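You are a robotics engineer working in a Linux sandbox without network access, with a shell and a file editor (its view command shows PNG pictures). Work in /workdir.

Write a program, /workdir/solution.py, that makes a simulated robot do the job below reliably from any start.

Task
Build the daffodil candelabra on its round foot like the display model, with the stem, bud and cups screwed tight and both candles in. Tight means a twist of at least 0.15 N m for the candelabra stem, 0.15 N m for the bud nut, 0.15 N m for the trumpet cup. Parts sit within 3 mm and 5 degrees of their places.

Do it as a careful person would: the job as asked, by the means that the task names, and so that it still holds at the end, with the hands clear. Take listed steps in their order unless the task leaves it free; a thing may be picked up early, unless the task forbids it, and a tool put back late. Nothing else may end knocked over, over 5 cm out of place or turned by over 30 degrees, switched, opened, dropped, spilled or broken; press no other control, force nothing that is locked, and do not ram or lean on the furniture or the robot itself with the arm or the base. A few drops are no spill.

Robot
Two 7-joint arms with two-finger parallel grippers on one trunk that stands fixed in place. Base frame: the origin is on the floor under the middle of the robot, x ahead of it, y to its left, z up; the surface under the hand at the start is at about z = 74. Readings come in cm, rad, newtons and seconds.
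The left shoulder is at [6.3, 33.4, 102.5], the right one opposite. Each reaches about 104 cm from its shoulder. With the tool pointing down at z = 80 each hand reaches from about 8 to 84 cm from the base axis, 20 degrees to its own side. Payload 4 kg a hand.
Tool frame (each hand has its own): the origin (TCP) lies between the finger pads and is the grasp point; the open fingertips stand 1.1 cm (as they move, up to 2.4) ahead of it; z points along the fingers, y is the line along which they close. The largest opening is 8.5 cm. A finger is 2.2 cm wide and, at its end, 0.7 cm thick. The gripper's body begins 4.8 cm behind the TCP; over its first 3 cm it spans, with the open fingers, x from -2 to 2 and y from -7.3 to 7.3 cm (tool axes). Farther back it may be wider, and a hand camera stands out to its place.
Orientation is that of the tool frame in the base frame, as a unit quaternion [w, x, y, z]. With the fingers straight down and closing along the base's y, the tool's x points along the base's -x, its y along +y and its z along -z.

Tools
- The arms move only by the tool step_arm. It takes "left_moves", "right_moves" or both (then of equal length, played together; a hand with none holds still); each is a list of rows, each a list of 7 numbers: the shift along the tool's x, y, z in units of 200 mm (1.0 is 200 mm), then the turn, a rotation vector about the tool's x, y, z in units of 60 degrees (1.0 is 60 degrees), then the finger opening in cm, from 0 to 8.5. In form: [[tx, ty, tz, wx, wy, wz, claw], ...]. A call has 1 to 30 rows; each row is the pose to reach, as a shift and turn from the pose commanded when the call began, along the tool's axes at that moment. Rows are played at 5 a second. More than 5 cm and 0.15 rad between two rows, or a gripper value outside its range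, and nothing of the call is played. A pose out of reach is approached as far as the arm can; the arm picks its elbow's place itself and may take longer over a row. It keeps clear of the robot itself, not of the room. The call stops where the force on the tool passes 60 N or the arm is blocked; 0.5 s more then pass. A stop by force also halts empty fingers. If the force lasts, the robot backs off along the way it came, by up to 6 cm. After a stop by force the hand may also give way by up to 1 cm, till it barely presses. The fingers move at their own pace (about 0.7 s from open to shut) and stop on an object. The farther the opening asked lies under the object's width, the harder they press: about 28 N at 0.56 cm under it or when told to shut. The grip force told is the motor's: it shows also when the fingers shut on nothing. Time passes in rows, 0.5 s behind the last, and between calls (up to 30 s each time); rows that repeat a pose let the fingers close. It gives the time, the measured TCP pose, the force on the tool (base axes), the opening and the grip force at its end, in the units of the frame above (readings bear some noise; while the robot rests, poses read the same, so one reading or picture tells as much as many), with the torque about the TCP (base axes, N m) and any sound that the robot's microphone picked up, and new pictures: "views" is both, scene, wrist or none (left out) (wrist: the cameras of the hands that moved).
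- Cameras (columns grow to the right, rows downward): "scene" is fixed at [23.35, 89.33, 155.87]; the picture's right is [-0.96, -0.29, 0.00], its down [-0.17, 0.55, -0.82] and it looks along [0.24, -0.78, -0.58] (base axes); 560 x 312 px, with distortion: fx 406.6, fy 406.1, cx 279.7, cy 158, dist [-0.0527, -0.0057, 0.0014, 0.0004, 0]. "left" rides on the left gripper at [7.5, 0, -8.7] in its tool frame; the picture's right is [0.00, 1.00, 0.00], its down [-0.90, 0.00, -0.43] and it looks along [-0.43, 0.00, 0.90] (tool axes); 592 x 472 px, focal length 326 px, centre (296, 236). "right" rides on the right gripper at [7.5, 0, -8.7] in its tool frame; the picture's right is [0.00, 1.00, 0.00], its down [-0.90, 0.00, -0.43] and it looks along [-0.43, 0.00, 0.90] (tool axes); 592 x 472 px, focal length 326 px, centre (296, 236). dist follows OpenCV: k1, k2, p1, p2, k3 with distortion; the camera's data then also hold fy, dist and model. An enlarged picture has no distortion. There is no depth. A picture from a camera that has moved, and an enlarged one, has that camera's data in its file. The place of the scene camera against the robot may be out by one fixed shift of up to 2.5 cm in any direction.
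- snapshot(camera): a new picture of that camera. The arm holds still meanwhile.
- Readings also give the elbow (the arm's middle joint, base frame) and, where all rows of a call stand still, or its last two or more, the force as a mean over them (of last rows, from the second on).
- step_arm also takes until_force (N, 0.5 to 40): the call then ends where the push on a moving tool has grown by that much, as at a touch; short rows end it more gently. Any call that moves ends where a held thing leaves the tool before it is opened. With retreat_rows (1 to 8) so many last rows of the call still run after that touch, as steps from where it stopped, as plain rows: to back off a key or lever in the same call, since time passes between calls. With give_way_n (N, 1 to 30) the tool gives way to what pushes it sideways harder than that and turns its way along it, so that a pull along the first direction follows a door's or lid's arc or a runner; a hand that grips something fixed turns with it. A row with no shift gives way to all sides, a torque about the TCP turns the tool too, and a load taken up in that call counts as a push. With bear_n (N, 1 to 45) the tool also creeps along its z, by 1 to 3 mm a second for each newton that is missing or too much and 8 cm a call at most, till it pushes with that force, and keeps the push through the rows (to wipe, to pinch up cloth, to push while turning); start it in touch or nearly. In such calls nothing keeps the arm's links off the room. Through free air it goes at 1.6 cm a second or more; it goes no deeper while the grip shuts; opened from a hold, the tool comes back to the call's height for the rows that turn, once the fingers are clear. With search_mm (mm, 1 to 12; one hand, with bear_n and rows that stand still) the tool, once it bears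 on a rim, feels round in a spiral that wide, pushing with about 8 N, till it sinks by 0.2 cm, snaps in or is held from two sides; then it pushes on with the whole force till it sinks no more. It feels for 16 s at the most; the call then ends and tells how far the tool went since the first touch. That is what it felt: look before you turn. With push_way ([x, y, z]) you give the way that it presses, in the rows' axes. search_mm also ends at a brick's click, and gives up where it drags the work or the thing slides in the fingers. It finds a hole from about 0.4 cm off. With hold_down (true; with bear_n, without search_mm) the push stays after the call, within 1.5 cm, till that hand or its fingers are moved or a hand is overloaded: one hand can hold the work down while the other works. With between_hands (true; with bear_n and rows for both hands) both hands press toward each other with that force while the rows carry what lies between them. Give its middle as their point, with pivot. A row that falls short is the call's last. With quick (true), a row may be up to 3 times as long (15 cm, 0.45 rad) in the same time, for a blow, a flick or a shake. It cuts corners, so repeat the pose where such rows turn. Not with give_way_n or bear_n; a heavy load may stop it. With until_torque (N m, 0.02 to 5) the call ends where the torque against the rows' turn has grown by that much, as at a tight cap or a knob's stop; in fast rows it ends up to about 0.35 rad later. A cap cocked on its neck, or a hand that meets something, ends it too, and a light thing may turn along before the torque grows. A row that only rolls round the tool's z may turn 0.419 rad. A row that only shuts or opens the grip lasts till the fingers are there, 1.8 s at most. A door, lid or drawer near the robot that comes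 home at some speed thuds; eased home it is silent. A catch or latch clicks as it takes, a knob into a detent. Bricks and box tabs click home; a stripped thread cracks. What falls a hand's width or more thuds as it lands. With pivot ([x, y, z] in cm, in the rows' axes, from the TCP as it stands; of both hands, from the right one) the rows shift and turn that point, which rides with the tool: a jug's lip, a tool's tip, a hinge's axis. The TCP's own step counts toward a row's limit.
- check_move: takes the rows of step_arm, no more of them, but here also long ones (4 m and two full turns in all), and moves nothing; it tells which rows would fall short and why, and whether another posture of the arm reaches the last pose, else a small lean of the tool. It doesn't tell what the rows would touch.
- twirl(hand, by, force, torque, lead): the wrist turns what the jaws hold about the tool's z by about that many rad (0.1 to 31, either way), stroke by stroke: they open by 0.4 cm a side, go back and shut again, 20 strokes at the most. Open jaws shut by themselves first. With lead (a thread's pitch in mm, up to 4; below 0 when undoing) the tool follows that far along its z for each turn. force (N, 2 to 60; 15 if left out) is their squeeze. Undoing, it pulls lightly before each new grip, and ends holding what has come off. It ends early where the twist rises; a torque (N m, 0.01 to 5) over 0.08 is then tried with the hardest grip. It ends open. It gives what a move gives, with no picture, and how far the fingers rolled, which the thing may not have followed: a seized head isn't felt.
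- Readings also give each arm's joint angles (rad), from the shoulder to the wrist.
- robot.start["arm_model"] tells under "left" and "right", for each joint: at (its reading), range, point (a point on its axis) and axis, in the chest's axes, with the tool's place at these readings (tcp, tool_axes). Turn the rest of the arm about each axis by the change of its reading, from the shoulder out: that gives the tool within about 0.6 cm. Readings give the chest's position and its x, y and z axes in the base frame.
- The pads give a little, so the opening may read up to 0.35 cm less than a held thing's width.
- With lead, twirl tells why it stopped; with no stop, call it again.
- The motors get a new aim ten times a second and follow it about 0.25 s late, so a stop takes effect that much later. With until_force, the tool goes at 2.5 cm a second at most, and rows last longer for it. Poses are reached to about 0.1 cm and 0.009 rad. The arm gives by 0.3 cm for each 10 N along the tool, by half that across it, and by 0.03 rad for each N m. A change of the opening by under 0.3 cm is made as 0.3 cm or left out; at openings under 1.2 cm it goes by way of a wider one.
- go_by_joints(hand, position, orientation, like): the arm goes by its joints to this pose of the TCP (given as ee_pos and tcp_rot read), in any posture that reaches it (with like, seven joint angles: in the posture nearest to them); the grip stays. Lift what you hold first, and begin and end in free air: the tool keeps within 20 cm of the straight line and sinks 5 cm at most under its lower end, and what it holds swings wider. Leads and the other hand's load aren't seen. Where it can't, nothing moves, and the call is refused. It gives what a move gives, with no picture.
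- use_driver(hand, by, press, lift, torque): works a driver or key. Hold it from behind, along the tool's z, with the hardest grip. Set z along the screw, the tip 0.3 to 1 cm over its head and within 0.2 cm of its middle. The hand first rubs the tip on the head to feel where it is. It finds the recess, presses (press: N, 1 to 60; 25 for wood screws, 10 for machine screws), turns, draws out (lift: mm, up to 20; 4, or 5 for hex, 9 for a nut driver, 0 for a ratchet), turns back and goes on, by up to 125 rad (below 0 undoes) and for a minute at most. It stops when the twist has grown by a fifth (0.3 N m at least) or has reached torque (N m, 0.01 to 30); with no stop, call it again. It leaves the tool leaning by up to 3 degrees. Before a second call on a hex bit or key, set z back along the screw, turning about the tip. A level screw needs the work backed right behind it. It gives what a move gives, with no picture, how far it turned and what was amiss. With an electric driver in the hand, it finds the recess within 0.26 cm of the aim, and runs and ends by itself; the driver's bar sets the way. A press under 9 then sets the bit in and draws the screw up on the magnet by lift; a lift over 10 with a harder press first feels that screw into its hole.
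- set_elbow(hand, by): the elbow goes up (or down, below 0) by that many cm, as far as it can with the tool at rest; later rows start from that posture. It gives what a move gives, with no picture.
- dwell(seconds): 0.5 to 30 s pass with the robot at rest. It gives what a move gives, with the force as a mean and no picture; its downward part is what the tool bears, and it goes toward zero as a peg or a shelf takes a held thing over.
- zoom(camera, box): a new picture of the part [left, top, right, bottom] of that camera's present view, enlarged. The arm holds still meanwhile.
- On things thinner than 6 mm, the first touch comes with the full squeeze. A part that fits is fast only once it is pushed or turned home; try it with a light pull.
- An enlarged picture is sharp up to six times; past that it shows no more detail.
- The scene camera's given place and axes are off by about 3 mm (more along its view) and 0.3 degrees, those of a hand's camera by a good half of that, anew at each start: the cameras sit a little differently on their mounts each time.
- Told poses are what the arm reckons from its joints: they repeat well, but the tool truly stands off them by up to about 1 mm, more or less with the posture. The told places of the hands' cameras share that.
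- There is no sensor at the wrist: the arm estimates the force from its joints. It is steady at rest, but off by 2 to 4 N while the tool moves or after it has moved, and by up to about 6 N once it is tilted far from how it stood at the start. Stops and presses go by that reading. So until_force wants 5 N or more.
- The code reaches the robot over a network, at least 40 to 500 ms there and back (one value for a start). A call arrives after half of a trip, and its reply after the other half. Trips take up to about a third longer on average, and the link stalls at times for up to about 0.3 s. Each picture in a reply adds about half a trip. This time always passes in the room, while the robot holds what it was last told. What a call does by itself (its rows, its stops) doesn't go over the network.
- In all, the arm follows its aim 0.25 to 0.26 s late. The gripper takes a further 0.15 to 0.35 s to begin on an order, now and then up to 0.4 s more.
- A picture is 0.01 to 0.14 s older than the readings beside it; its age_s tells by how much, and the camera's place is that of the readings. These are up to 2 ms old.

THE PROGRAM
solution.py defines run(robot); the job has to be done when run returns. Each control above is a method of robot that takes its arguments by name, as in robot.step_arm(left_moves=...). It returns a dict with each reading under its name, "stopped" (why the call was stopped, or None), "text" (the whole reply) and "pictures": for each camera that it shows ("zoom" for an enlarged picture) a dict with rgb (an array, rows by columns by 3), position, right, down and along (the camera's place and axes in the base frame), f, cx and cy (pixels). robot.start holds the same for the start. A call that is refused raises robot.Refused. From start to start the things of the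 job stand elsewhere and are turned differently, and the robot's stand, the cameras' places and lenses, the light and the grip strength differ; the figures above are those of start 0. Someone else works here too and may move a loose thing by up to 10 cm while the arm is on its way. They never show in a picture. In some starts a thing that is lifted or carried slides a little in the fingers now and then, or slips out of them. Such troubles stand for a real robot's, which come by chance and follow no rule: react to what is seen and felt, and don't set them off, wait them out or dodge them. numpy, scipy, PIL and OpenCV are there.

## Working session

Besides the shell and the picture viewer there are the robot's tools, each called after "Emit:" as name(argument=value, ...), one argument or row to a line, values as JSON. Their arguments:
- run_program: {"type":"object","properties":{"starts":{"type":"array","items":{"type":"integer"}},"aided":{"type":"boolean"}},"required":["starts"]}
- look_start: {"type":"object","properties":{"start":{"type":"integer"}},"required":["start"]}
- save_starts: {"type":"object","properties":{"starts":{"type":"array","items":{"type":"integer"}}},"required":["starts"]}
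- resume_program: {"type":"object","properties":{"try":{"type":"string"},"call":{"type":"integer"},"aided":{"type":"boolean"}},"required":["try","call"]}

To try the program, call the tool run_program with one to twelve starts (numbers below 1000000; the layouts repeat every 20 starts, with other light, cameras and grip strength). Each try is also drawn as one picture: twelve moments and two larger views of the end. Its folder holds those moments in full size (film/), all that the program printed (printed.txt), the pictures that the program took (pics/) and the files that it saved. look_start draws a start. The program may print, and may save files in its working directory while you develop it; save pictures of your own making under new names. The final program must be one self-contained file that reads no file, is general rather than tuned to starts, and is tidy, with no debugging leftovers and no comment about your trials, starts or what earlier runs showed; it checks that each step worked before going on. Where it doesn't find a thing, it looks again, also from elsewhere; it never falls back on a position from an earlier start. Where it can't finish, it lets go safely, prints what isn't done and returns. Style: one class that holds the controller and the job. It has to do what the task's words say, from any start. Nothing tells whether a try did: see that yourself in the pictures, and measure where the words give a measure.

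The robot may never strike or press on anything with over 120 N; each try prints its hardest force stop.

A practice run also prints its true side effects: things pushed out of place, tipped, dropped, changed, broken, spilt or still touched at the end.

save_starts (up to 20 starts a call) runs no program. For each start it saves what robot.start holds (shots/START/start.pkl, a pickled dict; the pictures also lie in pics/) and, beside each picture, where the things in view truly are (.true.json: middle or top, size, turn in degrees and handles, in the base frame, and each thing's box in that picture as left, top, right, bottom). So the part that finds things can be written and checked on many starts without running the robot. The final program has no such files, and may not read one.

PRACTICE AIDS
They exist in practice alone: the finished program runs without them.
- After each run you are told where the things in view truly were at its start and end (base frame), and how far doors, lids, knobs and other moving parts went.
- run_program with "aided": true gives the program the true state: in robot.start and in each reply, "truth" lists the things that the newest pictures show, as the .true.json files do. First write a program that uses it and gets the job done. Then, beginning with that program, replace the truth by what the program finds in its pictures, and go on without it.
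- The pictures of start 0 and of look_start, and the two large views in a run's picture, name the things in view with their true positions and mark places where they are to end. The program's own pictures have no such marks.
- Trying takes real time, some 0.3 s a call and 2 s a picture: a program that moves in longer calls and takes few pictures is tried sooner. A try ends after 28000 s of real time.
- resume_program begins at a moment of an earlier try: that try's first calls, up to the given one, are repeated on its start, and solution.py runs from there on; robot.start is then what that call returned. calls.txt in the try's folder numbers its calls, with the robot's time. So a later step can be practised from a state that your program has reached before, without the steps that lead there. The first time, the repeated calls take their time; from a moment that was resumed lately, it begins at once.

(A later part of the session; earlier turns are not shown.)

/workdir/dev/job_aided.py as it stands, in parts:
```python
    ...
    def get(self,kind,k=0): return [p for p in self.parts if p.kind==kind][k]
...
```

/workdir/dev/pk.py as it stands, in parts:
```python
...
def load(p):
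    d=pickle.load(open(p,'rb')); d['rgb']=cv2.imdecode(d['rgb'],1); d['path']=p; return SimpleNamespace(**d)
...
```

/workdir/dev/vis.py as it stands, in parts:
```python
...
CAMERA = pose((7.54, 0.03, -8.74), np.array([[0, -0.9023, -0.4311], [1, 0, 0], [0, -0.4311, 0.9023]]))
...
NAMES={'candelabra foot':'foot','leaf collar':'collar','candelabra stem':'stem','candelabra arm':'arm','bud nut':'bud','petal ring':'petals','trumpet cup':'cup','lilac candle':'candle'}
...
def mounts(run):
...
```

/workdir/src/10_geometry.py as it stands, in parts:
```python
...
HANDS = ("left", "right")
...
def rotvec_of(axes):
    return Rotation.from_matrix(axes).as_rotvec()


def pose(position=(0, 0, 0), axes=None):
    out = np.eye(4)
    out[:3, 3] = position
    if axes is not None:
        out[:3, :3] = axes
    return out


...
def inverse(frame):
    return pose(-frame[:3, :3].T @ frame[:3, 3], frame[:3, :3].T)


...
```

View /workdir/start0/pics/000_scene.png

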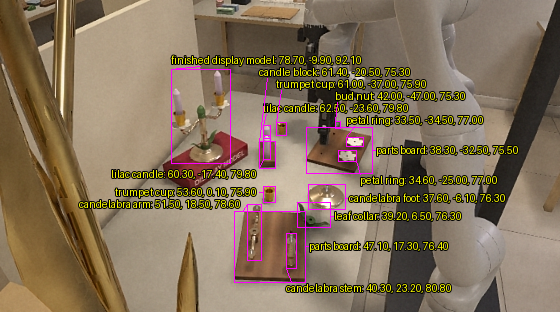

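```bash
cd /workdir && cut -c1-190 runs/008_start7/log.txt | sed -n 1,140p
```

```text
[3.0] survey r p [47.02, -37.98, 113.03] F [1.4, -0.5, -1.3] Tz 0.18 w 8.53 g 0.1 q3 -1.004 q7 1.393 
[6.4] survey l p [47.01, 11.98, 113.02] F [0.5, -0.1, 0.1] Tz 0.14 w 8.53 g 0.1 q3 -0.288 q7 1.016 
[9.4] survey l p [46.91, 42.05, 113.01] F [-0.3, -0.5, 1.0] Tz 0.07 w 8.53 g 0.1 q3 -0.115 q7 1.761 
[12.2] survey r p [46.95, -7.9, 113.02] F [-0.1, -1.2, -0.6] Tz 0.24 w 8.53 g 0.1 q3 -0.939 q7 0.698 
[23.7] located foot ([45.0, -1.6, 76.3], -29.0, 0)
[32.9] located collar ([26.8, -11.6, 76.1], 19.0, 0)
[32.9] pick collar left -161.0 0.0
[40.8] at grip l p [26.8, -11.65, 76.58] F [0.3, 1.4, 1.4] Tz 0.1 w 4.0 g 0.2 q3 0.284 q7 -1.196 
[42.5] gripped l p [26.83, -11.62, 76.59] F [-0.4, 0.5, 1.7] Tz 0.13 w 2.99 g 32.6 q3 0.29 q7 -1.203 
[44.1] lifted l p [26.82, -11.57, 80.14] F [0.5, 1.0, 0.3] Tz 0.05 w 2.99 g 32.9 q3 0.312 q7 -1.222 
[48.9] located foot ([45.0, -1.6, 76.3], -29.0, 0)
[51.2] in hand off [-0.04 -0.05 -0.06] tilt 0 yaw 0.0
[52.7] hover l p [44.98, -1.57, 81.4] F [-0.9, 2.1, 0.0] Tz 0.09 w 2.99 g 33.1 q3 0.223 q7 -0.571 
[55.5] settled l p [45.01, -1.57, 81.53] F [0.6, 0.4, -0.3] Tz 0.02 w 2.99 g 32.8 q3 0.223 q7 -0.571 
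[55.5]   err [-0.01  0.06  0.04]
[61.3] in l p [45.03, -1.59, 79.0] F [0.3, 1.3, 1.8] Tz 0.12 w 2.99 g 33.0 q3 0.213 q7 -0.564 in row 24 (left hand): the force on the tool changed by as muc
[61.3]   height over seat 0.21
[62.5] released {'name': 'leaf collar', 'centre': [45.0, -1.6, 78.5], 'size': [11.3, 3.0, 4.2], 'yaw': 0.0, 'tilt': 0, 'foot_top_z': [76.4, 80.6]}
[68.3] located collar ([45.0, -1.6, 78.5], 0.0, 0)
[68.3] SEAT ERR collar [0.  0.  0.2]
[80.2] located stem ([32.2, 30.1, 80.8], -105.0, 0)
[80.2] pick stem left 180.0 12.0
[87.7] at grip l p [32.38, 30.02, 84.51] F [0.9, 0.9, 0.5] Tz 0.11 w 4.21 g 0.0 q3 0.356 q7 0.143 
[89.1] gripped l p [32.38, 30.02, 84.51] F [1.1, 0.9, 0.8] Tz 0.11 w 2.24 g 33.3 q3 0.356 q7 0.141 
[90.8] lifted l p [32.42, 30.03, 88.09] F [-0.1, 1.5, -2.2] Tz 0.02 w 2.24 g 32.9 q3 0.375 q7 0.093 
[97.9] located foot ([45.0, -1.6, 76.3], -29.0, 0)
[100.7] in hand off [-0.05 -0.02  0.04] tilt 1 yaw -148.0
[102.2] hover l p [44.99, -1.77, 88.01] F [0.0, 0.9, -0.7] Tz 0.13 w 2.24 g 32.6 q3 0.086 q7 0.08 
[104.7] settled l p [45.04, -1.84, 87.99] F [0.7, 1.5, -1.2] Tz 0.09 w 2.24 g 33.0 q3 0.086 q7 0.08 
[104.7]   err [-0.03 -0.06 -0.02]
[107.3] in l p [45.1, -1.74, 87.28] F [2.3, 3.2, 3.6] Tz 0.03 w 2.24 g 32.6 q3 0.082 q7 0.084 
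[107.3]   height over seat 0.42
[108.9] released {'name': 'candelabra stem', 'centre': [45.0, -1.6, 83.6], 'size': [2.5, 2.5, 10.8], 'yaw': -149.0, 'tilt': 0, 'foot_top_z': [78.2, 89.0]}
[108.9] hold plan left {'left': (4.2, (90, -70, 62)), 'right': (4.2, (90, 70, 62))}
[116.3] twirl start l p [44.97, -1.57, 87.38] F [0.6, 1.5, 1.5] Tz 0.08 w 3.93 g 0.1 q3 0.159 q7 -0.248 
[116.3]     [('foot', [45.0, -1.6, 76.3], -29.0, 0), ('llar', [45.0, -1.6, 78.5], 0.0, 0), ('stem', [45.0, -1.6, 83.6], -149.0, 0)] [45.0, -1.6, 83.6] -149.0
[123.0] free 2.80 l p [44.96, -1.65, 87.26] F [0.0, 1.9, 0.7] Tz -0.05 w 3.25 g 0.0 q3 0.925 q7 0.197 
[128.4] free 5.60 l p [44.98, -1.6, 87.29] F [0.8, -0.1, 1.0] Tz 0.19 w 3.25 g 0.0 q3 0.925 q7 0.197 
[134.3] free 8.40 l p [45.0, -1.64, 87.25] F [0.3, 1.1, 0.6] Tz 0.15 w 3.25 g 0.1 q3 0.93 q7 0.202 
[140.1] free 11.20 l p [44.97, -1.61, 87.16] F [2.4, 2.3, 1.3] Tz 0.12 w 3.25 g 0.1 q3 0.929 q7 0.202 
[145.9] free 14.00 l p [44.99, -1.63, 87.06] F [0.5, 1.9, 2.1] Tz 0.01 w 3.25 g 0.1 q3 0.927 q7 0.202 
[151.8] free 16.80 l p [44.97, -1.66, 87.03] F [-0.2, 1.9, -0.2] Tz 0.01 w 3.17 g 0.1 q3 0.927 q7 0.209 
[154.1] free 16.97 l p [45.01, -1.58, 87.08] F [0.6, 1.5, 0.4] Tz -0.03 w 3.25 g 0.0 q3 0.913 q7 0.202 
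[154.1]     [('foot', [45.1, -1.6, 76.3], -32.0, 0), ('llar', [45.1, -1.5, 78.5], -3.0, 0), ('stem', [45.1, -1.6, 83.2], -39.0, 0)] [45.1, -1.6, 83.2] -39.0
[154.1] CHECK {'stopped': None, 'text': 'every row is in reach', 'every row is in reach': '', 'pictures': {}}
[160.5] prehold r p [48.1, -9.84, 80.86] F [0.2, -2.3, 1.5] Tz -0.02 w 5.04 g 0.2 q3 -1.016 q7 1.902 
[162.0] hold near r p [46.77, -6.16, 77.31] F [-0.6, -2.2, 1.0] Tz -0.01 w 5.04 g 0.0 q3 -0.997 q7 1.92 
[165.0] holding r p [46.9, -6.26, 77.0] F [-0.4, -7.3, 26.3] Tz 0.03 w 4.68 g 4.8 q3 -0.997 q7 1.925 
[165.0]  err [ 0.15 -0.13  0.2 ]
[165.0]     [('foot', [45.1, -1.6, 76.3], -32.0, 0), ('llar', [45.1, -1.5, 78.5], -3.0, 0), ('stem', [45.1, -1.6, 83.2], -39.0, 0)] [45.1, -1.6, 83.2] -39.0
[170.8] stroke 1.57 18.54 T0 -0.05 l p [45.13, -1.44, 87.08] F [3.5, 3.0, -0.1] Tz -0.04 w 2.24 g 32.6 q3 0.51 q7 1.531 
[170.8]     [('foot', [45.1, -1.6, 76.3], -32.0, 0), ('llar', [45.1, -1.5, 78.5], -3.0, 0), ('stem', [45.1, -1.6, 83.2], -129.0, 0)] [45.1, -1.6, 83.2] -129.0
[172.7]   opened l p [45.09, -1.45, 87.1] F [1.1, 1.5, 0.2] Tz -0.04 w 3.25 g 0.1 q3 0.51 q7 1.532 
[181.0] stroke 1.56 20.11 T0 0.03 l p [45.08, -1.61, 87.1] F [3.0, 1.4, 0.5] Tz 0.38 w 2.24 g 32.6 q3 0.819 q7 1.716 
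[181.0]     [('foot', [45.1, -1.6, 76.3], -33.0, 0), ('llar', [45.1, -1.5, 78.5], -4.0, 0), ('stem', [45.1, -1.6, 83.2], -161.0, 0)] [45.1, -1.6, 83.2] -161.0
[182.3]   opened l p [44.94, -1.54, 87.06] F [-0.1, -0.7, 1.3] Tz 0.14 w 3.25 g 0.0 q3 0.817 q7 1.723 
[191.4] stroke 1.57 21.67 T0 0.09 l p [45.12, -1.54, 87.04] F [4.8, 0.7, 0.6] Tz 0.26 w 2.24 g 33.0 q3 1.229 q7 1.95 
[191.4]     [('foot', [45.1, -1.5, 76.3], -33.0, 0), ('llar', [45.1, -1.5, 78.5], -4.0, 0), ('stem', [45.1, -1.5, 83.2], -163.0, 0)] [45.1, -1.5, 83.2] -163.0
[193.7]   opened l p [45.09, -1.54, 87.07] F [2.1, 1.7, -0.2] Tz 0.08 w 3.25 g 0.1 q3 1.229 q7 1.951 
[203.9] stroke 1.56 23.24 T0 0.04 l p [45.08, -1.58, 87.0] F [4.3, 1.4, -1.8] Tz 0.29 w 2.24 g 32.6 q3 1.258 q7 1.962 
[203.9]     [('foot', [45.1, -1.5, 76.3], -33.0, 0), ('llar', [45.1, -1.5, 78.5], -4.0, 0), ('stem', [45.1, -1.5, 83.2], -164.0, 0)] [45.1, -1.5, 83.2] -164.0
[205.9]   opened l p [45.04, -1.59, 87.03] F [0.3, 1.9, -0.5] Tz 0.07 w 3.25 g 0.0 q3 1.257 q7 1.963 
[215.6] stroke 1.57 24.81 T0 0.11 l p [45.09, -1.56, 86.96] F [2.9, 0.0, 0.2] Tz 0.27 w 2.24 g 32.8 q3 1.288 q7 1.986 
[215.6]     [('foot', [45.1, -1.5, 76.3], -33.0, 0), ('llar', [45.1, -1.5, 78.5], -4.0, 0), ('stem', [45.1, -1.5, 83.2], -165.0, 0)] [45.1, -1.5, 83.2] -165.0
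[217.1]   opened l p [45.0, -1.5, 86.99] F [0.1, 1.2, 0.8] Tz 0.03 w 3.25 g 0.1 q3 1.288 q7 1.991 
[227.1] stroke 1.57 26.38 T0 0.2 l p [45.11, -1.52, 86.97] F [4.1, 1.5, 0.9] Tz 0.2 w 2.24 g 32.3 q3 1.319 q7 2.002 
[227.1]     [('foot', [45.1, -1.5, 76.3], -33.0, 0), ('llar', [45.1, -1.5, 78.5], -4.0, 0), ('stem', [45.1, -1.5, 83.2], -166.0, 0)] [45.1, -1.5, 83.2] -166.0
[228.6]   opened l p [44.94, -1.56, 87.0] F [0.7, 0.7, 0.5] Tz -0.01 w 3.25 g 0.1 q3 1.318 q7 2.009 
[238.8] stroke 1.56 27.94 T0 0.07 l p [45.09, -1.57, 86.91] F [3.6, 1.3, -0.1] Tz 0.33 w 2.24 g 32.7 q3 1.347 q7 2.012 
[238.8]     [('foot', [45.1, -1.5, 76.3], -33.0, 0), ('llar', [45.1, -1.5, 78.5], -4.0, 0), ('stem', [45.1, -1.5, 83.2], -166.0, 0)] [45.1, -1.5, 83.2] -166.0
[240.3]   opened l p [44.99, -1.5, 86.94] F [1.2, 1.6, -0.1] Tz 0.06 w 3.25 g 0.0 q3 1.346 q7 2.025 
[250.0] stroke 1.56 29.50 T0 0.11 l p [45.09, -1.58, 86.92] F [3.9, 2.0, 0.5] Tz 0.24 w 2.24 g 33.0 q3 1.384 q7 2.037 
[250.0]     [('foot', [45.1, -1.5, 76.3], -33.0, 0), ('llar', [45.1, -1.5, 78.5], -4.0, 0), ('stem', [45.1, -1.5, 83.2], -167.0, 0)] [45.1, -1.5, 83.2] -167.0
[251.5]   opened l p [44.99, -1.53, 86.92] F [-1.2, 1.1, 0.3] Tz 0.02 w 3.25 g 0.0 q3 1.381 q7 2.053 
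[260.8] stroke 1.57 31.06 T0 0.14 l p [45.06, -1.64, 86.89] F [3.5, 0.6, 0.1] Tz 0.26 w 2.24 g 32.7 q3 1.417 q7 2.065 
[260.8]     [('foot', [45.1, -1.5, 76.3], -33.0, 0), ('llar', [45.1, -1.5, 78.5], -4.0, 0), ('stem', [45.1, -1.5, 83.2], -168.0, 0)] [45.1, -1.5, 83.2] -168.0
[262.3]   opened l p [44.95, -1.56, 86.9] F [-0.8, 0.0, 0.3] Tz 0.02 w 3.25 g 0.1 q3 1.415 q7 2.075 
[272.0] stroke 1.56 32.63 T0 0.19 l p [45.09, -1.61, 86.83] F [3.4, 1.2, 0.5] Tz 0.37 w 2.24 g 32.3 q3 1.445 q7 2.082 
[272.0]     [('foot', [45.1, -1.5, 76.3], -33.0, 0), ('llar', [45.1, -1.5, 78.5], -4.0, 0), ('stem', [45.1, -1.5, 83.2], -168.0, 0)] [45.1, -1.5, 83.2] -168.0
[273.3]   opened l p [44.95, -1.57, 86.86] F [0.7, 0.8, -0.5] Tz 0.08 w 3.25 g 0.2 q3 1.445 q7 2.093 
[282.2] stroke 1.56 34.19 T0 0.26 l p [45.09, -1.58, 86.82] F [4.0, 0.8, 0.5] Tz 0.4 w 2.24 g 32.4 q3 1.473 q7 2.1 
[282.2]     [('foot', [45.1, -1.5, 76.3], -33.0, 0), ('llar', [45.2, -1.5, 78.5], -4.0, 0), ('stem', [45.1, -1.5, 83.2], -169.0, 0)] [45.1, -1.5, 83.2] -169.0
[283.7]   opened l p [44.96, -1.54, 86.85] F [1.6, 0.6, -0.2] Tz 0.1 w 3.25 g 0.0 q3 1.471 q7 2.112 
[294.0] stroke 1.53 35.72 T0 0.09 l p [45.09, -1.54, 86.78] F [1.2, 1.6, 0.9] Tz -0.03 w 2.24 g 32.5 q3 1.51 q7 2.089 in row 16 (left hand): the torque grew by the amount asked; th
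[294.0]     [('foot', [45.1, -1.5, 76.3], -33.0, 0), ('llar', [45.1, -1.5, 78.5], -4.0, 0), ('stem', [45.1, -1.5, 83.2], -169.0, 0)] [45.1, -1.5, 83.2] -169.0
[295.5]   opened l p [45.11, -1.5, 86.8] F [-0.4, 0.7, 0.8] Tz 0.17 w 3.25 g 0.0 q3 1.511 q7 2.08 
[297.7] holder r p [46.84, -6.18, 76.97] F [-1.1, -5.3, 25.5] Tz 0.02 w 4.99 g 3.9 q3 -1.0 q7 1.929 
[310.9] located stem ([45.1, -1.5, 83.2], -169.0, 0)
[310.9] SEAT ERR stem [0.1  0.1  0.05]
[317.4] located arm ([39.4, 20.5, 78.6], -105.0, 0)
[317.4] pick arm left 75.0 0.0
[322.9] at grip l p [39.41, 20.44, 80.13] F [-0.1, 1.8, 1.3] Tz 0.07 w 4.32 g 0.1 q3 1.251 q7 2.56 
[324.3] gripped l p [39.41, 20.44, 80.13] F [-0.3, 1.8, 1.3] Tz 0.07 w 2.47 g 32.7 q3 1.251 q7 2.562 
[326.0] lifted l p [39.34, 20.47, 83.62] F [0.2, 0.3, -2.6] Tz 0.04 w 2.47 g 32.6 q3 1.337 q7 2.491 
[331.6] located stem ([45.1, -1.5, 83.2], -169.0, 0)
[333.2] in hand off [ 0.02 -0.02 -0.03] tilt 1 yaw 0.0
[334.7] hover l p [45.17, -1.44, 91.12] F [1.2, 1.0, -1.5] Tz 0.1 w 2.47 g 32.4 q3 1.621 q7 0.117 
[337.3] settled l p [45.18, -1.5, 91.25] F [0.1, 0.9, -1.7] Tz -0.02 w 2.47 g 33.1 q3 1.621 q7 0.113 
[337.3]   err [ 0.02 -0.03  0.02]
[342.8] in l p [45.18, -1.5, 88.64] F [1.3, 0.0, 0.5] Tz 0.08 w 2.47 g 33.1 q3 1.606 q7 0.136 
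[342.8]   height over seat -0.04
[344.0] released {'name': 'candelabra arm', 'centre': [45.2, -1.5, 87.1], 'size': [18.2, 2.5, 5.1], 'yaw': 0.0, 'tilt': 0, 'foot_top_z': [84.5, 89.6]}
[348.1] located arm ([45.2, -1.5, 87.1], 0.0, 0)
[348.1] SEAT ERR arm [ 0.1   0.   -0.05]
[357.6] located bud ([47.2, -31.2, 76.7], 151.0, 85)
[357.6] pick bud right 150.0 50.0
[365.0] at grip r p [48.16, -31.69, 78.19] F [1.3, 0.1, 1.9] Tz 0.15 w 4.45 g 0.1 q3 -0.339 q7 -0.457 
[366.2] gripped r p [48.17, -31.69, 78.2] F [1.5, -0.1, 1.9] Tz 0.03 w 2.6 g 33.3 q3 -0.339 q7 -0.457 
[367.9] lifted r p [48.13, -31.73, 81.76] F [2.7, -0.8, -1.0] Tz -0.16 w 2.6 g 32.9 q3 -0.342 q7 -0.471 
[373.2] located stem ([45.1, -1.5, 83.2], -169.0, 0)
[375.4] in hand off [-0.04  0.05 -0.02] tilt 2 yaw -170.0
[376.9] hover r p [43.76, -1.73, 92.11] F [-0.8, -1.4, 0.4] Tz 0.32 w 2.6 g 32.5 q3 -0.01 q7 -1.735 
[379.7] settled r p [43.74, -1.75, 92.17] F [-0.5, -1.1, -0.7] Tz 0.13 w 2.6 g 32.9 q3 -0.007 q7 -1.74 
[379.7]   err [ 0.03 -0.04  0.01]
[381.6] in r p [43.73, -1.83, 91.75] F [0.5, -2.0, 4.2] Tz 0.11 w 2.6 g 32.7 q3 0.009 q7 -1.784 
[381.6]   height over seat 0.65
[383.2] released {'name': 'bud nut', 'centre': [45.1, -1.5, 90.5], 'size': [2.6, 2.6, 4.2], 'yaw': -171.0, 'tilt': 0, 'foot_top_z': [88.4, 92.6]}
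[383.2] hold plan right {'left': (3.3, (150, -80, 56)), 'right': (3.3, (150, 80, 56))}
[393.3] twirl start r p [45.16, -1.52, 91.79] F [0.4, -0.8, 0.2] Tz 0.05 w 4.24 g 0.0 q3 -0.627 q7 1.068 
[393.3]     [('foot', [45.1, -1.5, 76.3], -33.0, 0), ('llar', [45.1, -1.5, 78.5], -4.0, 0), (' arm', [45.2, -1.5, 87.1], 0.0, 0), ('stem', [45.1, -1.5, 83.2], -169.0, 0)] [45.1, -1.5, 90.5] 
[399.5] free 2.80 r p [45.21, -1.48, 91.76] F [1.4, -1.5, 1.1] Tz 0.12 w 3.56 g 0.1 q3 -0.641 q7 1.063 
[405.4] free 5.60 r p [45.16, -1.52, 91.71] F [1.2, -1.1, -0.2] Tz 0.17 w 3.56 g 0.0 q3 -0.641 q7 1.059 
[411.2] free 8.40 r p [45.24, -1.52, 91.59] F [0.2, -1.8, 0.7] Tz 0.24 w 3.56 g 0.3 q3 -0.637 q7 1.058 
[417.1] free 11.20 r p [45.24, -1.5, 91.59] F [1.7, -2.1, 0.8] Tz 0.1 w 3.56 g 0.0 q3 -0.639 q7 1.058 
[423.0] free 14.00 r p [45.25, -1.52, 91.5] F [0.0, -1.0, -0.2] Tz 0.13 w 3.56 g 0.1 q3 -0.642 q7 1.051 
[428.8] free 16.80 r p [45.23, -1.54, 91.47] F [0.9, -1.5, 0.0] Tz 0.15 w 3.56 g 0.0 q3 -0.641 q7 1.056 
[434.7] free 19.60 r p [45.16, -1.56, 91.45] F [0.6, -2.1, 0.0] Tz 0.11 w 3.56 g 0.1 q3 -0.644 q7 1.063 
[440.7] free 22.40 r p [45.16, -1.52, 91.45] F [1.8, -2.5, 0.6] Tz 0.06 w 3.51 g 0.1 q3 -0.649 q7 1.054 
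[446.4] free 25.20 r p [45.19, -1.47, 91.39] F [1.2, -1.8, 1.1] Tz 0.26 w 3.56 g 0.0 q3 -0.653 q7 1.049 
[452.2] free 27.66 r p [45.22, -1.48, 91.31] F [0.2, -1.4, 0.0] Tz 0.04 w 3.56 g 0.1 q3 -1.196 q7 0.731 
[452.2]     [('foot', [45.2, -1.4, 76.3], -46.0, 0), ('llar', [45.3, -1.4, 78.5], -16.0, 0), (' arm', [45.3, -1.4, 87.1], -12.0, 0), ('stem', [45.2, -1.4, 83.2], 178.0, 0)] [45.2, -1.4, 90.0
[452.2] CHECK {'stopped': None, 'text': 'every row is in reach', 'every row is in reach': '', 'pictures': {}}
[458.4] prehold l p [46.74, 7.0, 80.97] F [0.8, 1.3, 2.1] Tz 0.09 w 5.04 g 0.0 q3 0.473 q7 2.826 
[459.8] hold near l p [45.94, 3.15, 77.46] F [0.4, -0.3, 2.3] Tz 0.1 w 5.04 g 0.1 q3 0.415 q7 2.861 
[462.6] holding l p [46.19, 3.21, 77.15] F [-0.5, 3.8, 25.3] Tz -0.02 w 4.76 g 5.7 q3 0.407 q7 2.862 
[462.6]  err [0.19 0.07 0.22]
[462.6]     [('foot', [45.2, -1.4, 76.3], -46.0, 0), ('llar', [45.3, -1.4, 78.5], -16.0, 0), (' arm', [45.3, -1.4, 87.1], -12.0, 0), ('stem', [45.2, -1.4, 83.2], 178.0, 0)] [45.2, -1.4, 90.0
[470.3] stroke 2.62 30.27 T0 0.1 r p [45.28, -1.48, 91.27] F [5.7, 0.2, -1.8] Tz 0.01 w 2.6 g 32.9 q3 -0.555 q7 -1.52 
[470.3]     [('foot', [45.2, -1.4, 76.3], -46.0, 0), ('llar', [45.3, -1.4, 78.5], -16.0, 0), (' arm', [45.3, -1.4, 87.0], -12.0, 0), ('stem', [45.2, -1.4, 83.2], 178.0, 0)] [45.2, -1.4, 89.9
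[471.8]   opened r p [45.1, -1.51, 91.29] F [2.5, -2.1, -1.8] Tz 0.1 w 3.56 g 0.1 q3 -0.555 q7 -1.522 
```

View /workdir/runs/008_start7/film.png

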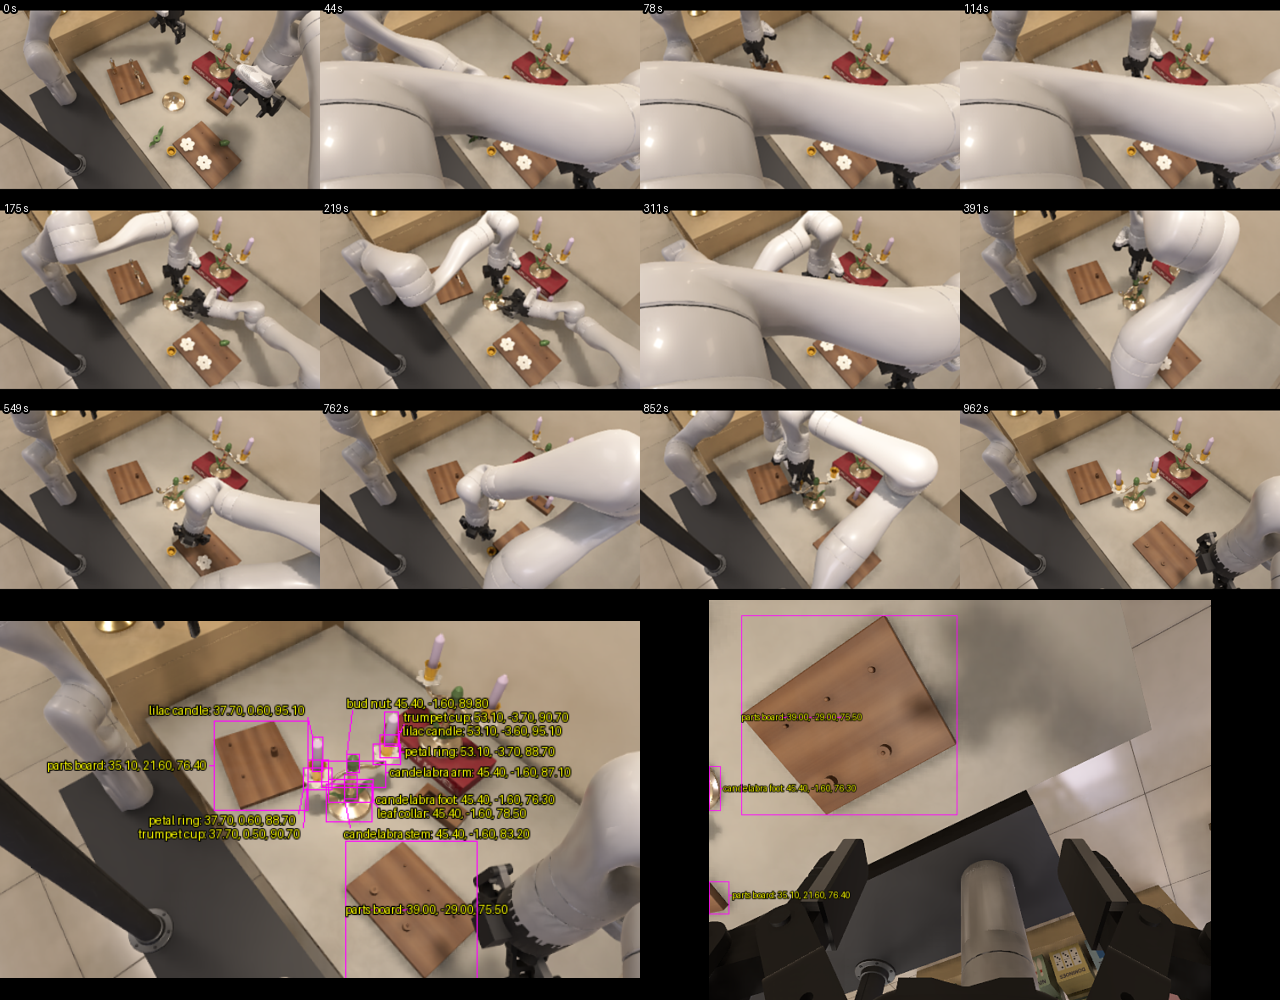

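```bash
cd /workdir && cut -c1-260 runs/008_start7/log.txt | sed -n 140,400p | grep -vE "opened|free|settled|  err|hover|lifted|prehold|hold near|CHECK" | sed -E "s/'size.*//; s/ q3 .*q7 [-0-9.]+//; s/\('llar'[^)]*\), //" | cut -c1-200 | head -90
```

```text
[482.1] stroke 2.62 32.89 T0 0.12 r p [45.24, -1.5, 91.2] F [3.3, 0.7, 0.0] Tz 0.26 w 2.55 g 32.7 
[482.1]     [('foot', [45.2, -1.4, 76.3], -46.0, 0), (' arm', [45.3, -1.4, 87.0], -12.0, 0), ('stem', [45.2, -1.4, 83.2], 178.0, 0)] [45.2, -1.4, 89.9] 104.0
[494.2] stroke 2.62 35.50 T0 0.28 r p [45.24, -1.45, 91.15] F [3.1, 2.1, 1.2] Tz 0.06 w 2.6 g 32.4 
[494.2]     [('foot', [45.2, -1.4, 76.3], -46.0, 0), (' arm', [45.3, -1.4, 87.0], -12.0, 0), ('stem', [45.2, -1.4, 83.2], 178.0, 0)] [45.2, -1.4, 89.8] -46.0
[506.6] stroke 2.61 38.12 T0 0.17 r p [45.27, -1.5, 91.14] F [3.1, -1.0, 2.1] Tz 0.26 w 2.6 g 33.1 
[506.6]     [('foot', [45.2, -1.4, 76.3], -46.0, 0), (' arm', [45.3, -1.4, 87.0], -12.0, 0), ('stem', [45.2, -1.4, 83.2], 178.0, 0)] [45.2, -1.4, 89.8] 165.0
[514.0] stroke 0.11 38.23 T0 0.05 r p [45.18, -1.37, 91.11] F [2.8, 0.2, 0.4] Tz -0.14 w 2.6 g 32.9 in row 3 (right hand): the torque grew by the amount asked; th
[514.0]     [('foot', [45.2, -1.4, 76.3], -46.0, 0), (' arm', [45.3, -1.4, 87.0], -12.0, 0), ('stem', [45.2, -1.4, 83.2], 178.0, 0)] [45.2, -1.4, 89.8] 160.0
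[520.9] stroke 0.52 38.75 T0 0.24 r p [45.2, -1.39, 91.11] F [1.8, -0.6, -0.8] Tz -0.12 w 2.6 g 32.7 in row 6 (right hand): the torque grew by the amount asked; th
[520.9]     [('foot', [45.2, -1.4, 76.3], -46.0, 0), (' arm', [45.3, -1.4, 87.0], -13.0, 0), ('stem', [45.2, -1.4, 83.2], 178.0, 0)] [45.2, -1.4, 89.8] 156.0
[523.5] holder l p [46.19, 3.21, 77.13] F [0.3, 4.9, 25.1] Tz 0.01 w 4.76 g 4.3 
[535.0] located bud ([45.2, -1.4, 89.8], 156.0, 0)
[535.0] SEAT ERR bud [ 0.1  0.1 -0.1]
[540.6] located petals ([34.5, -22.0, 77.0], -90.0, 0)
[540.6] pick petals right -150.0 0.0
[545.3] at grip r p [34.51, -21.97, 78.27] F [0.6, -1.2, -0.7] Tz 0.09 w 7.23 g 0.1 
[547.3] gripped r p [34.56, -22.0, 78.24] F [0.9, -1.4, -1.0] Tz 0.01 w 5.36 g 33.6 
[553.6] located arm ([45.2, -1.4, 87.1], -13.0, 0)
[555.4] in hand off [-0.04 -0.03  0.06] tilt 0 yaw -120.0
[563.3] in r p [53.13, -3.26, 89.93] F [1.5, -0.9, 1.8] Tz 0.13 w 5.36 g 32.6 
[563.3]   height over seat -0.06
[564.6] released {'name': 'petal ring', 'centre': [53.0, -3.2, 88.7], 
[568.7] located petals ([53.0, -3.2, 88.7], -120.0, 0)
[568.7] SEAT ERR petals [ 0.01 -0.   -0.05]
[574.7] located petals ([34.5, -31.5, 77.0], -90.0, 0)
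[574.7] pick petals right -150.0 12.0
[580.4] at grip r p [34.8, -31.4, 78.22] F [2.0, -0.9, 0.9] Tz 0.21 w 7.2 g 0.0 
[582.4] gripped r p [34.79, -31.39, 78.24] F [2.1, -0.8, 1.0] Tz 0.15 w 5.36 g 32.5 
[588.9] located arm ([45.2, -1.4, 87.1], -13.0, 0)
[590.4] in hand off [ 0.01 -0.    0.05] tilt 1 yaw -132.0
[598.5] in r p [37.72, 0.33, 89.92] F [2.0, -0.9, 2.3] Tz -0.04 w 5.36 g 32.8 in row 14 (right hand): the force on the tool changed by as mu
[598.5]   height over seat -0.07
[599.8] released {'name': 'petal ring', 'centre': [37.4, 0.4, 88.7], 
[604.1] located petals ([37.4, 0.4, 88.7], -133.0, 0)
[604.1] SEAT ERR petals [-0.01  0.   -0.05]
[611.2] located cup ([57.3, 3.1, 75.9], 11.0, 0)
[611.2] pick cup right -169.0 0.0
[619.4] at grip r p [57.34, 3.08, 78.15] F [0.4, -0.1, -0.1] Tz 0.06 w 5.2 g 0.0 
[621.4] gripped r p [57.36, 3.08, 78.16] F [0.3, -0.5, -0.2] Tz 0.2 w 3.2 g 32.4 
[627.9] located arm ([45.2, -1.4, 87.1], -13.0, 0)
[629.5] in hand off [0.06 0.02 0.  ] tilt 1 yaw 27.0
[636.1] in r p [53.09, -3.19, 93.23] F [2.5, -0.7, 0.9] Tz 0.29 w 3.2 g 32.2 
[636.1]   height over seat 0.27
[637.4] released {'name': 'trumpet cup', 'centre': [53.1, -3.2, 91.0], 
[637.4] hold plan right {'left': (3.2, (150, -90, 44)), 'right': (3.1, (150, 90, 50))}
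[642.7] twirl start r p [53.0, -3.21, 93.23] F [0.3, 0.0, -0.4] Tz 0.14 w 4.29 g 0.0 
[642.7]     [('foot', [45.2, -1.5, 76.3], -46.0, 0), (' arm', [45.3, -1.4, 87.1], -13.0, 0), ('ring', [53.0, -3.3, 88.7], -120.0, 0), ('stem', [45.2, -1.5, 83.2], 178.0, 0)] [53.1, -3.2, 91.0] 27.0
[677.5]     [('foot', [45.2, -1.5, 76.3], -46.0, 0), (' arm', [45.3, -1.4, 87.1], -13.0, 0), ('ring', [53.0, -3.3, 88.7], -120.0, 0), ('stem', [45.2, -1.5, 83.2], 178.0, 0)] [53.1, -3.2, 90.7] -154.0
[686.8] holding l p [45.22, 2.93, 77.26] F [-3.2, 4.4, 24.8] Tz 0.03 w 4.89 g 10.2 
[686.8]     [('foot', [45.2, -1.5, 76.3], -46.0, 0), (' arm', [45.3, -1.4, 87.1], -13.0, 0), ('ring', [53.0, -3.3, 88.7], -120.0, 0), ('stem', [45.2, -1.5, 83.2], 178.0, 0)] [53.1, -3.2, 90.7] -155.0
[695.6] stroke 2.61 18.33 T0 0.03 r p [53.09, -3.28, 92.98] F [4.9, -3.0, 1.3] Tz 0.06 w 3.35 g 32.9 
[695.6]     [('foot', [45.2, -1.5, 76.3], -46.0, 0), (' arm', [45.3, -1.4, 87.1], -13.0, 0), ('ring', [53.0, -3.3, 88.7], -120.0, 0), ('stem', [45.2, -1.5, 83.2], 178.0, 0)] [53.0, -3.2, 90.7] 56.0
[706.2] stroke 0.82 19.15 T0 0.03 r p [53.09, -3.3, 92.97] F [3.1, -0.5, 0.0] Tz -0.08 w 3.35 g 33.0 in row 9 (right hand): the torque grew by the amount asked; th
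[706.2]     [('foot', [45.2, -1.5, 76.3], -46.0, 0), (' arm', [45.3, -1.5, 87.1], -14.0, 0), ('ring', [53.0, -3.4, 88.7], -121.0, 0), ('stem', [45.2, -1.5, 83.2], 177.0, 0)] [53.0, -3.4, 90.7] 8.0
[720.1] stroke 2.61 21.77 T0 0.36 r p [53.11, -3.51, 92.85] F [0.5, -5.8, -0.7] Tz 0.31 w 3.2 g 32.8 
[720.1]     [('foot', [45.3, -1.5, 76.4], -46.0, 0), (' arm', [45.4, -1.4, 87.1], -15.0, 0), ('ring', [53.0, -3.6, 88.7], -122.0, 0), ('stem', [45.3, -1.5, 83.2], 176.0, 0)] [53.1, -3.5, 90.7] -4.0
[728.0] stroke 0.11 21.88 T0 0.02 r p [53.04, -3.31, 92.88] F [0.1, 0.7, 0.1] Tz -0.22 w 3.2 g 33.0 in row 3 (right hand): the torque grew by the amount asked; th
[728.0]     [('foot', [45.3, -1.5, 76.3], -46.0, 0), (' arm', [45.4, -1.5, 87.1], -15.0, 0), ('ring', [53.1, -3.6, 88.7], -122.0, 0), ('stem', [45.3, -1.5, 83.2], 177.0, 0)] [53.1, -3.5, 90.7] -3.0
[733.0] stroke 0.14 22.02 T0 -0.01 r p [53.02, -3.3, 92.89] F [2.2, 0.6, 0.1] Tz -0.16 w 3.2 g 33.4 in row 3 (right hand): the torque grew by the amount asked; th
[733.0]     [('foot', [45.3, -1.5, 76.3], -46.0, 0), (' arm', [45.4, -1.5, 87.1], -15.0, 0), ('ring', [53.0, -3.6, 88.7], -122.0, 0), ('stem', [45.3, -1.5, 83.2], 176.0, 0)] [53.1, -3.6, 90.7] -4.0
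[735.4] holder l p [45.36, 2.88, 77.25] F [0.0, 2.0, 24.9] Tz 0.12 w 4.84 g 5.9 
[748.6] located cup ([53.1, -3.5, 90.7], -3.0, 0)
[748.6] SEAT ERR cup [ 0.11 -0.3   0.  ]
[764.4] located cup ([27.5, -20.2, 75.9], -4.0, 0)
[764.4] pick cup right -154.0 12.0
[771.3] at grip r p [27.85, -20.13, 78.13] F [1.7, -0.8, 0.1] Tz 0.06 w 5.2 g 0.0 
[772.8] gripped r p [27.85, -20.12, 78.14] F [1.8, -1.0, 0.4] Tz 0.08 w 3.28 g 32.9 
[779.0] located arm ([45.4, -1.5, 87.1], -15.0, 0)
[780.5] in hand off [ 0.08 -0.07  0.03] tilt 0 yaw 26.0
[787.1] in r p [37.82, 0.84, 93.22] F [0.0, -2.4, 1.4] Tz 0.13 w 3.25 g 32.3 
[787.1]   height over seat 0.28
[788.3] released {'name': 'trumpet cup', 'centre': [37.6, 0.6, 91.0], 
[788.3] hold plan right {'left': (3.2, (150, -90, 44)), 'right': (3.1, (150, 90, 50))}
[796.1] twirl start r p [37.79, 0.58, 93.22] F [1.6, -1.5, 1.5] Tz -0.01 w 5.04 g 0.2 
[796.1]     [('foot', [45.3, -1.5, 76.3], -46.0, 0), (' arm', [45.4, -1.5, 87.1], -15.0, 0), ('ring', [37.6, 0.6, 88.7], -135.0, 0), ('stem', [45.3, -1.5, 83.2], 176.0, 0)] [37.6, 0.6, 91.0] 25.0
[829.9]     [('foot', [45.3, -1.5, 76.3], -46.0, 0), (' arm', [45.3, -1.5, 87.1], -16.0, 0), ('ring', [37.7, 0.8, 88.7], -136.0, 0), ('stem', [45.3, -1.5, 83.2], 176.0, 0)] [37.7, 0.7, 90.7] -154.0
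[839.8] holding l p [45.37, 2.85, 77.23] F [-0.2, 6.3, 26.7] Tz -0.3 w 4.97 g 9.6 
[839.8]     [('foot', [45.3, -1.5, 76.3], -46.0, 0), (' arm', [45.3, -1.5, 87.1], -16.0, 0), ('ring', [37.7, 0.8, 88.7], -136.0, 0), ('stem', [45.3, -1.5, 83.2], 176.0, 0)] [37.7, 0.7, 90.7] -154.0
[847.8] stroke 2.62 18.34 T0 0.26 r p [37.62, 0.65, 92.95] F [0.8, 1.2, 3.6] Tz 0.17 w 3.28 g 32.6 
[847.8]     [('foot', [45.3, -1.6, 76.3], -46.0, 0), (' arm', [45.4, -1.5, 87.1], -16.0, 0), ('ring', [37.7, 0.7, 88.7], -136.0, 0), ('stem', [45.3, -1.6, 83.2], 176.0, 0)] [37.7, 0.6, 90.7] 56.0
[856.5] stroke 0.87 19.20 T0 0.13 r p [37.68, 0.57, 92.87] F [1.9, -3.2, 1.1] Tz -0.1 w 3.2 g 32.4 in row 10 (right hand): the torque grew by the amount asked; t
[856.5]     [('foot', [45.3, -1.6, 76.3], -46.0, 0), (' arm', [45.4, -1.5, 87.1], -15.0, 0), ('ring', [37.7, 0.7, 88.7], -136.0, 0), ('stem', [45.3, -1.6, 83.2], 176.0, 0)] [37.7, 0.6, 90.7] 5.0
[862.8] stroke 0.33 19.53 T0 0.14 r p [37.68, 0.58, 92.88] F [1.0, -1.6, -0.7] Tz -0.11 w 3.2 g 33.3 in row 5 (right hand): the torque grew by the amount asked; th
[862.8]     [('foot', [45.4, -1.6, 76.3], -46.0, 0), (' arm', [45.4, -1.5, 87.1], -16.0, 0), ('ring', [37.7, 0.7, 88.7], -136.0, 0), ('stem', [45.4, -1.6, 83.2], 176.0, 0)] [37.7, 0.6, 90.7] 0.0
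[865.2] holder l p [45.38, 2.8, 77.24] F [0.0, 5.5, 25.9] Tz -0.34 w 4.91 g 8.0 
[877.3] located cup ([37.7, 0.6, 90.7], 0.0, 0)
[877.3] SEAT ERR cup [0.03 0.03 0.  ]
[883.5] located candle ([60.4, -13.4, 79.8], -84.0, 0)
[883.5] pick candle right -129.0 0.0
[890.2] at grip r p [60.31, -13.42, 83.62] F [1.6, -0.8, 0.5] Tz 0.2 w 3.87 g 0.0 
```

```bash
cd /workdir && cat > dev/layouts.py <<'EOF'
exec(open('/workdir/dev/vis.py').read())
def layout(n):
    r=glob.glob(f'/workdir/runs/0[01][09]_start{n}')[0]; T={}
    for f in sorted(glob.glob(r+'/*survey.pkl')):
        for t in pk.load(f).truth:
            k=NAMES.get(t['name']) or {'display riser':'riser','finished display model':'riser','candle block':'candle block'}.get(t['name']) or ('stem board' if t['size'][2]>4 else 'petal board')
            T.setdefault(k,{})[tuple(np.round(t['centre'][:2]))]=t
    return r,{k:list(v.values()) for k,v in T.items()}
if __name__=='__main__':
    for n in range(20,40):
        r,T=layout(n)
        f=lambda k:' '.join(f"({t['centre'][0]:.0f},{t['centre'][1]:.0f},{t['centre'][2]:.1f} y{t['yaw']:.0f}"+(f" t{t['tilt']}" if t['tilt']>2 else '')+")" for t in T.get(k,[]))
        print(n-20,'foot',f('foot'),'col',f('collar'),'bud',f('bud'),'cup',f('cup'),'riser',f('riser'),'blk',f('candle block'))
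EOF
OMP_NUM_THREADS=1 python dev/layouts.py
```

```text
0 foot (38,-6,76.3 y48) col (39,6,76.3 y-20 t13) bud (42,-47,75.3 y-10 t84) cup (54,0,75.9 y-36) (61,-37,75.9 y-158) riser (79,-10,92.1 y-112) blk (61,-20,75.3 y-71)
1 foot (48,6,76.3 y81) col (25,36,76.1 y49) bud (53,-26,75.2 y-64 t106) cup (39,-24,77.3 y163) (30,1,75.9 y34) riser (72,-0,92.1 y-110) blk (54,-9,75.3 y-76)
2 foot (51,13,76.3 y-180) col (63,9,76.1 y92) bud (40,-33,75.3 y29 t84) cup (36,6,75.9 y160) (51,-14,77.3 y-96) riser (79,21,92.1 y-93) blk (68,-6,75.3 y-96)
3 foot (45,2,76.3 y-6) col (32,12,76.1 y-74) bud (55,-35,75.2 y54 t106) cup (54,-10,75.9 y166) (28,-28,75.9 y-60) riser (71,-6,76.5 y-110) blk (55,-21,75.3 y-85)
4 foot (52,2,76.3 y95) col (35,26,77.5 y-45) bud (47,-17,75.3 y-69 t84) cup (23,-22,75.9 y-100) (37,7,75.9 y73) riser (70,-1,76.5 y-78) blk (56,-14,75.3 y-98)
5 foot (39,12,76.3 y86) col (37,50,76.1 y-166) bud (48,-23,75.3 y-76 t86) cup (58,7,75.9 y-136) (33,-15,75.9 y-148) riser (75,20,92.1 y-107) blk (62,-5,75.3 y-58)
6 foot (30,-7,76.3 y120) col (54,-4,76.1 y79) bud (62,-24,75.2 y26 t106) cup (44,-46,75.9 y-140) (47,-33,77.3 y169) riser (73,-7,92.1 y-92) blk (52,-21,75.3 y-84)
7 foot (45,-2,76.3 y-29) col (27,-12,76.1 y19) bud (47,-31,76.7 y151 t85) cup (57,3,75.9 y11) (28,-20,75.9 y-4) riser (73,-4,92.1 y-90) blk (61,-17,75.3 y-84)
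8 foot (59,15,76.3 y-171) col (28,-3,76.1 y-150) bud (50,-37,75.2 y86 t106) cup (50,-6,75.9 y-11) (53,-12,75.9 y-67) riser (70,-16,76.5 y-90) blk (50,-26,75.3 y-80)
9 foot (33,-2,76.3 y102) col (48,-2,76.1 y36) bud (58,-10,75.2 y166 t106) cup (41,-17,77.3 y-86) (60,-20,75.9 y91) riser (70,11,92.1 y-67) blk (52,-22,75.3 y-71)
10 foot (50,1,76.3 y-80) col (70,31,76.1 y31) bud (65,-11,75.2 y-108 t106) cup (53,-7,75.4 y-18 t85) (69,-2,75.9 y176) riser (83,2,92.1 y-82) blk (64,-21,75.3 y-70)
11 foot (35,7,76.3 y-78) col (68,6,76.1 y-69) bud (36,-17,75.2 y-107 t106) cup (60,-9,75.9 y94) (60,-1,75.9 y-20) riser (83,-1,92.1 y-91) blk (69,-18,75.3 y-111)
12 foot (52,5,76.3 y7) col (66,2,76.1 y-131) bud (62,-7,75.2 y63 t106) cup (39,7,75.9 y-139) (37,-5,75.9 y-32) riser (83,-6,92.1 y-81) blk (62,-18,75.3 y-87)
13 foot (34,-0,76.3 y-85) col (55,15,76.1 y162) bud (26,-35,76.7 y1 t85) cup (50,-2,75.9 y-67) (55,-10,75.9 y-139) riser (72,-3,76.5 y-105) blk (57,-24,75.3 y-97)
14 foot (56,4,76.3 y-178) col (39,-6,76.1 y-65) bud (60,-10,75.2 y-87 t106) cup (50,-33,77.3 y-28) (37,6,75.9 y-129) riser (77,-0,92.1 y-94) blk (63,-22,75.3 y-85)
15 foot (37,-3,76.3 y90) col (25,26,76.1 y-125) bud (52,-4,75.2 y-106 t106) cup (62,-21,75.9 y-40) (48,2,75.9 y141) riser (72,6,92.1 y-94) blk (54,-17,75.3 y-80)
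16 foot (59,-4,76.3 y60) col (38,22,76.1 y-150) bud (52,-34,76.7 y-131 t85) cup (33,-31,75.9 y173) (37,-4,75.9 y-162) riser (76,-8,92.1 y-86) blk (59,-22,75.3 y-105)
17 foot (50,-8,76.3 y-89) col (48,27,76.1 y-137) bud (61,-5,75.2 y-162 t106) cup (67,-20,75.9 y96) (32,-22,75.9 y-163) riser (75,3,92.1 y-108) blk (60,-22,75.3 y-89)
18 foot (44,15,76.3 y169) col (35,56,76.1 y155) bud (65,-14,75.2 y-141 t106) cup (51,-23,75.9 y116) (38,-3,75.9 y24) riser (81,27,92.1 y-88) blk 
19 foot (48,15,76.3 y57) col (43,39,76.3 y-33 t10) bud (56,-8,76.7 y-133 t85) cup (66,18,75.9 y-46) (72,7,75.9 y115) riser  blk (67,-6,75.3 y-66)
```

```bash
cd /workdir && cat > /tmp/c.py <<'EOF'
exec(open('/workdir/dev/vis.py').read())
for n in range(0,20,2):
    s=pickle.load(open(f'/workdir/shots/{n}/start.pkl','rb')); o=[]
    for h in HANDS:
        w,x,y,z=s[h+'_tcp_rot']; t=pose(s[h+'_ee_pos'],Rotation.from_quat([x,y,z,w]).as_matrix()); p=s['pictures'][h]
        m=inverse(t)@pose(p['position'],np.c_[p['right'],p['down'],p['along']])
        o+= [np.round(s[h+'_ee_pos']),m[:3,3].round(2),(1e3*rotvec_of(CAMERA[:3,:3].T@m[:3,:3])).round(0),round(p['f'])]
    print(n,*o)
for r in sorted(glob.glob('/workdir/runs/009*'))[:6]:
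    print([(m[:3,3].round(2),(1e3*rotvec_of(CAMERA[:3,:3].T@m[:3,:3])).round(0)) for m in mounts(r).values()])
EOF
OMP_NUM_THREADS=1 python /tmp/c.py; for r in runs/00[78]*; do echo $r $(grep -E "Error|LOST|MOVED|search" $r/log.txt | cut -c1-110 | tr '\n' '|'); done
```

```text
0 [ 38.  -0. 101.] [ 7.52  0.03 -8.69] [0. 1. 2.] 326 [ 51. -38. 102.] [ 7.57  0.06 -8.83] [2. 0. 2.] 326
2 [50. 22. 98.] [ 7.51  0.   -8.76] [1. 0. 0.] 326 [ 49. -23. 101.] [ 7.53  0.07 -8.82] [1. 1. 2.] 326
4 [ 48.  25. 103.] [ 7.53  0.04 -8.75] [ 1.  1. -0.] 326 [ 50. -22. 102.] [ 7.59  0.02 -8.83] [ 2.  2. -0.] 326
6 [ 38.   1. 105.] [ 7.54 -0.01 -8.72] [ 0. -0. -2.] 326 [ 46. -43. 107.] [ 7.53 -0.03 -8.79] [ 1. -1. -1.] 326
8 [ 52.  16. 103.] [ 7.54 -0.02 -8.73] [1. 2. 1.] 326 [ 41. -20. 108.] [ 7.52 -0.1  -8.86] [2. 1. 1.] 326
10 [51. 18. 98.] [ 7.49 -0.05 -8.75] [ 1. -0. -0.] 326 [ 47. -28. 109.] [ 7.44 -0.05 -8.78] [ 0. -1. -1.] 326
12 [50. 20. 99.] [ 7.48  0.01 -8.76] [2. 0. 0.] 326 [ 48. -26. 103.] [ 7.51  0.08 -8.84] [ 2.  1. -0.] 326
14 [ 52.  17. 103.] [ 7.47 -0.06 -8.73] [ 3.  2. -2.] 326 [ 41. -21. 108.] [ 7.42 -0.06 -8.82] [ 3.  1. -1.] 326
16 [ 53.  12. 102.] [ 7.5   0.03 -8.75] [-0.  1. -2.] 326 [ 43. -33. 105.] [ 7.54  0.1  -8.86] [-0.  1. -1.] 326
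18 [ 46.  29. 108.] [ 7.46 -0.   -8.73] [ 0. -0. -0.] 326 [ 44. -12. 104.] [ 7.51  0.08 -8.84] [-1. -1. -0.] 326
[(array([ 7.18,  0.07, -8.44]), array([-0., -1.,  0.])), (array([ 7.42,  0.01, -8.53]), array([-2., -1., -3.]))]
[(array([ 7.75,  0.01, -8.73]), array([ 0.,  0., -1.])), (array([ 7.42, -0.01, -8.69]), array([-3., -0.,  2.]))]
[(array([ 7.44, -0.1 , -8.65]), array([1., 2., 2.])), (array([ 7.38, -0.07, -8.53]), array([-1.,  2.,  1.]))]
[(array([ 7.49, -0.01, -8.58]), array([ 1., -0.,  2.])), (array([ 7.36,  0.13, -8.65]), array([2., 1., 1.]))]
[(array([ 7.57, -0.1 , -8.79]), array([0., 2., 1.])), (array([ 7.7 ,  0.05, -9.1 ]), array([-1.,  2.,  0.]))]
[(array([ 7.65,  0.23, -8.63]), array([-0.,  1.,  2.])), (array([ 7.49,  0.14, -8.72]), array([-0.,  0., -2.]))]
runs/007_start1 [331.4] search r p [44.99, 7.03, 90.19] F [5.7, 1.9, 10.9] Tz 0.16 w 2.6 g 33.4 q3 -1.447 q7 -1.011 | if abs(part.frame[2,3]-seat[2,3])>.3: raise RuntimeError('not seated '+part.kind)|RuntimeError: not seated petals|
runs/007_start11 [301.6] search l p [35.29, 8.77, 89.94] F [-8.2, -5.7, 8.1] Tz 0.4 w 2.59 g 36.1 q3 0.162 q7 0.019 | if abs(part.frame[2,3]-seat[2,3])>.3: raise RuntimeError('not seated '+part.kind)|RuntimeError: not seated bud|
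runs/007_start2 [277.5] search r p [51.18, 12.07, 91.71] F [-1.1, -2.8, 8.3] Tz 0.19 w 2.61 g 41.6 q3 -0.754 q7 0.436 |
runs/007_start3
runs/007_start7 [322.8] search r p [46.48, -1.26, 91.74] F [-0.4, -1.2, 8.5] Tz 0.05 w 2.65 g 32.7 q3 -1.183 q7 0.848 |
runs/007_start9 [59.4] MOVED collar [48.4 -2.5 75.60263158] {'name': 'leaf collar', 'centre': [58.3, -1.1, 76.1]|
runs/008_start1
runs/008_start11 [465.9] search r p [37.39, -0.64, 89.8] F [1.5, 1.1, 1.2] Tz 0.22 w 5.35 g 35.6 q3 -0.332 q7 -0.81 in row 3 (r| if s: raise RuntimeError('holder '+s)|RuntimeError: holder fell short|
runs/008_start2 [235.3] LOST bud stopped in row 5 (right hand): the held thing left the tool; the commanded pose is now the me| if abs(part.frame[2,3]-seat[2,3])>.6: raise RuntimeError('not seated '+part.kind)|RuntimeError: not seated bud|
runs/008_start7
```

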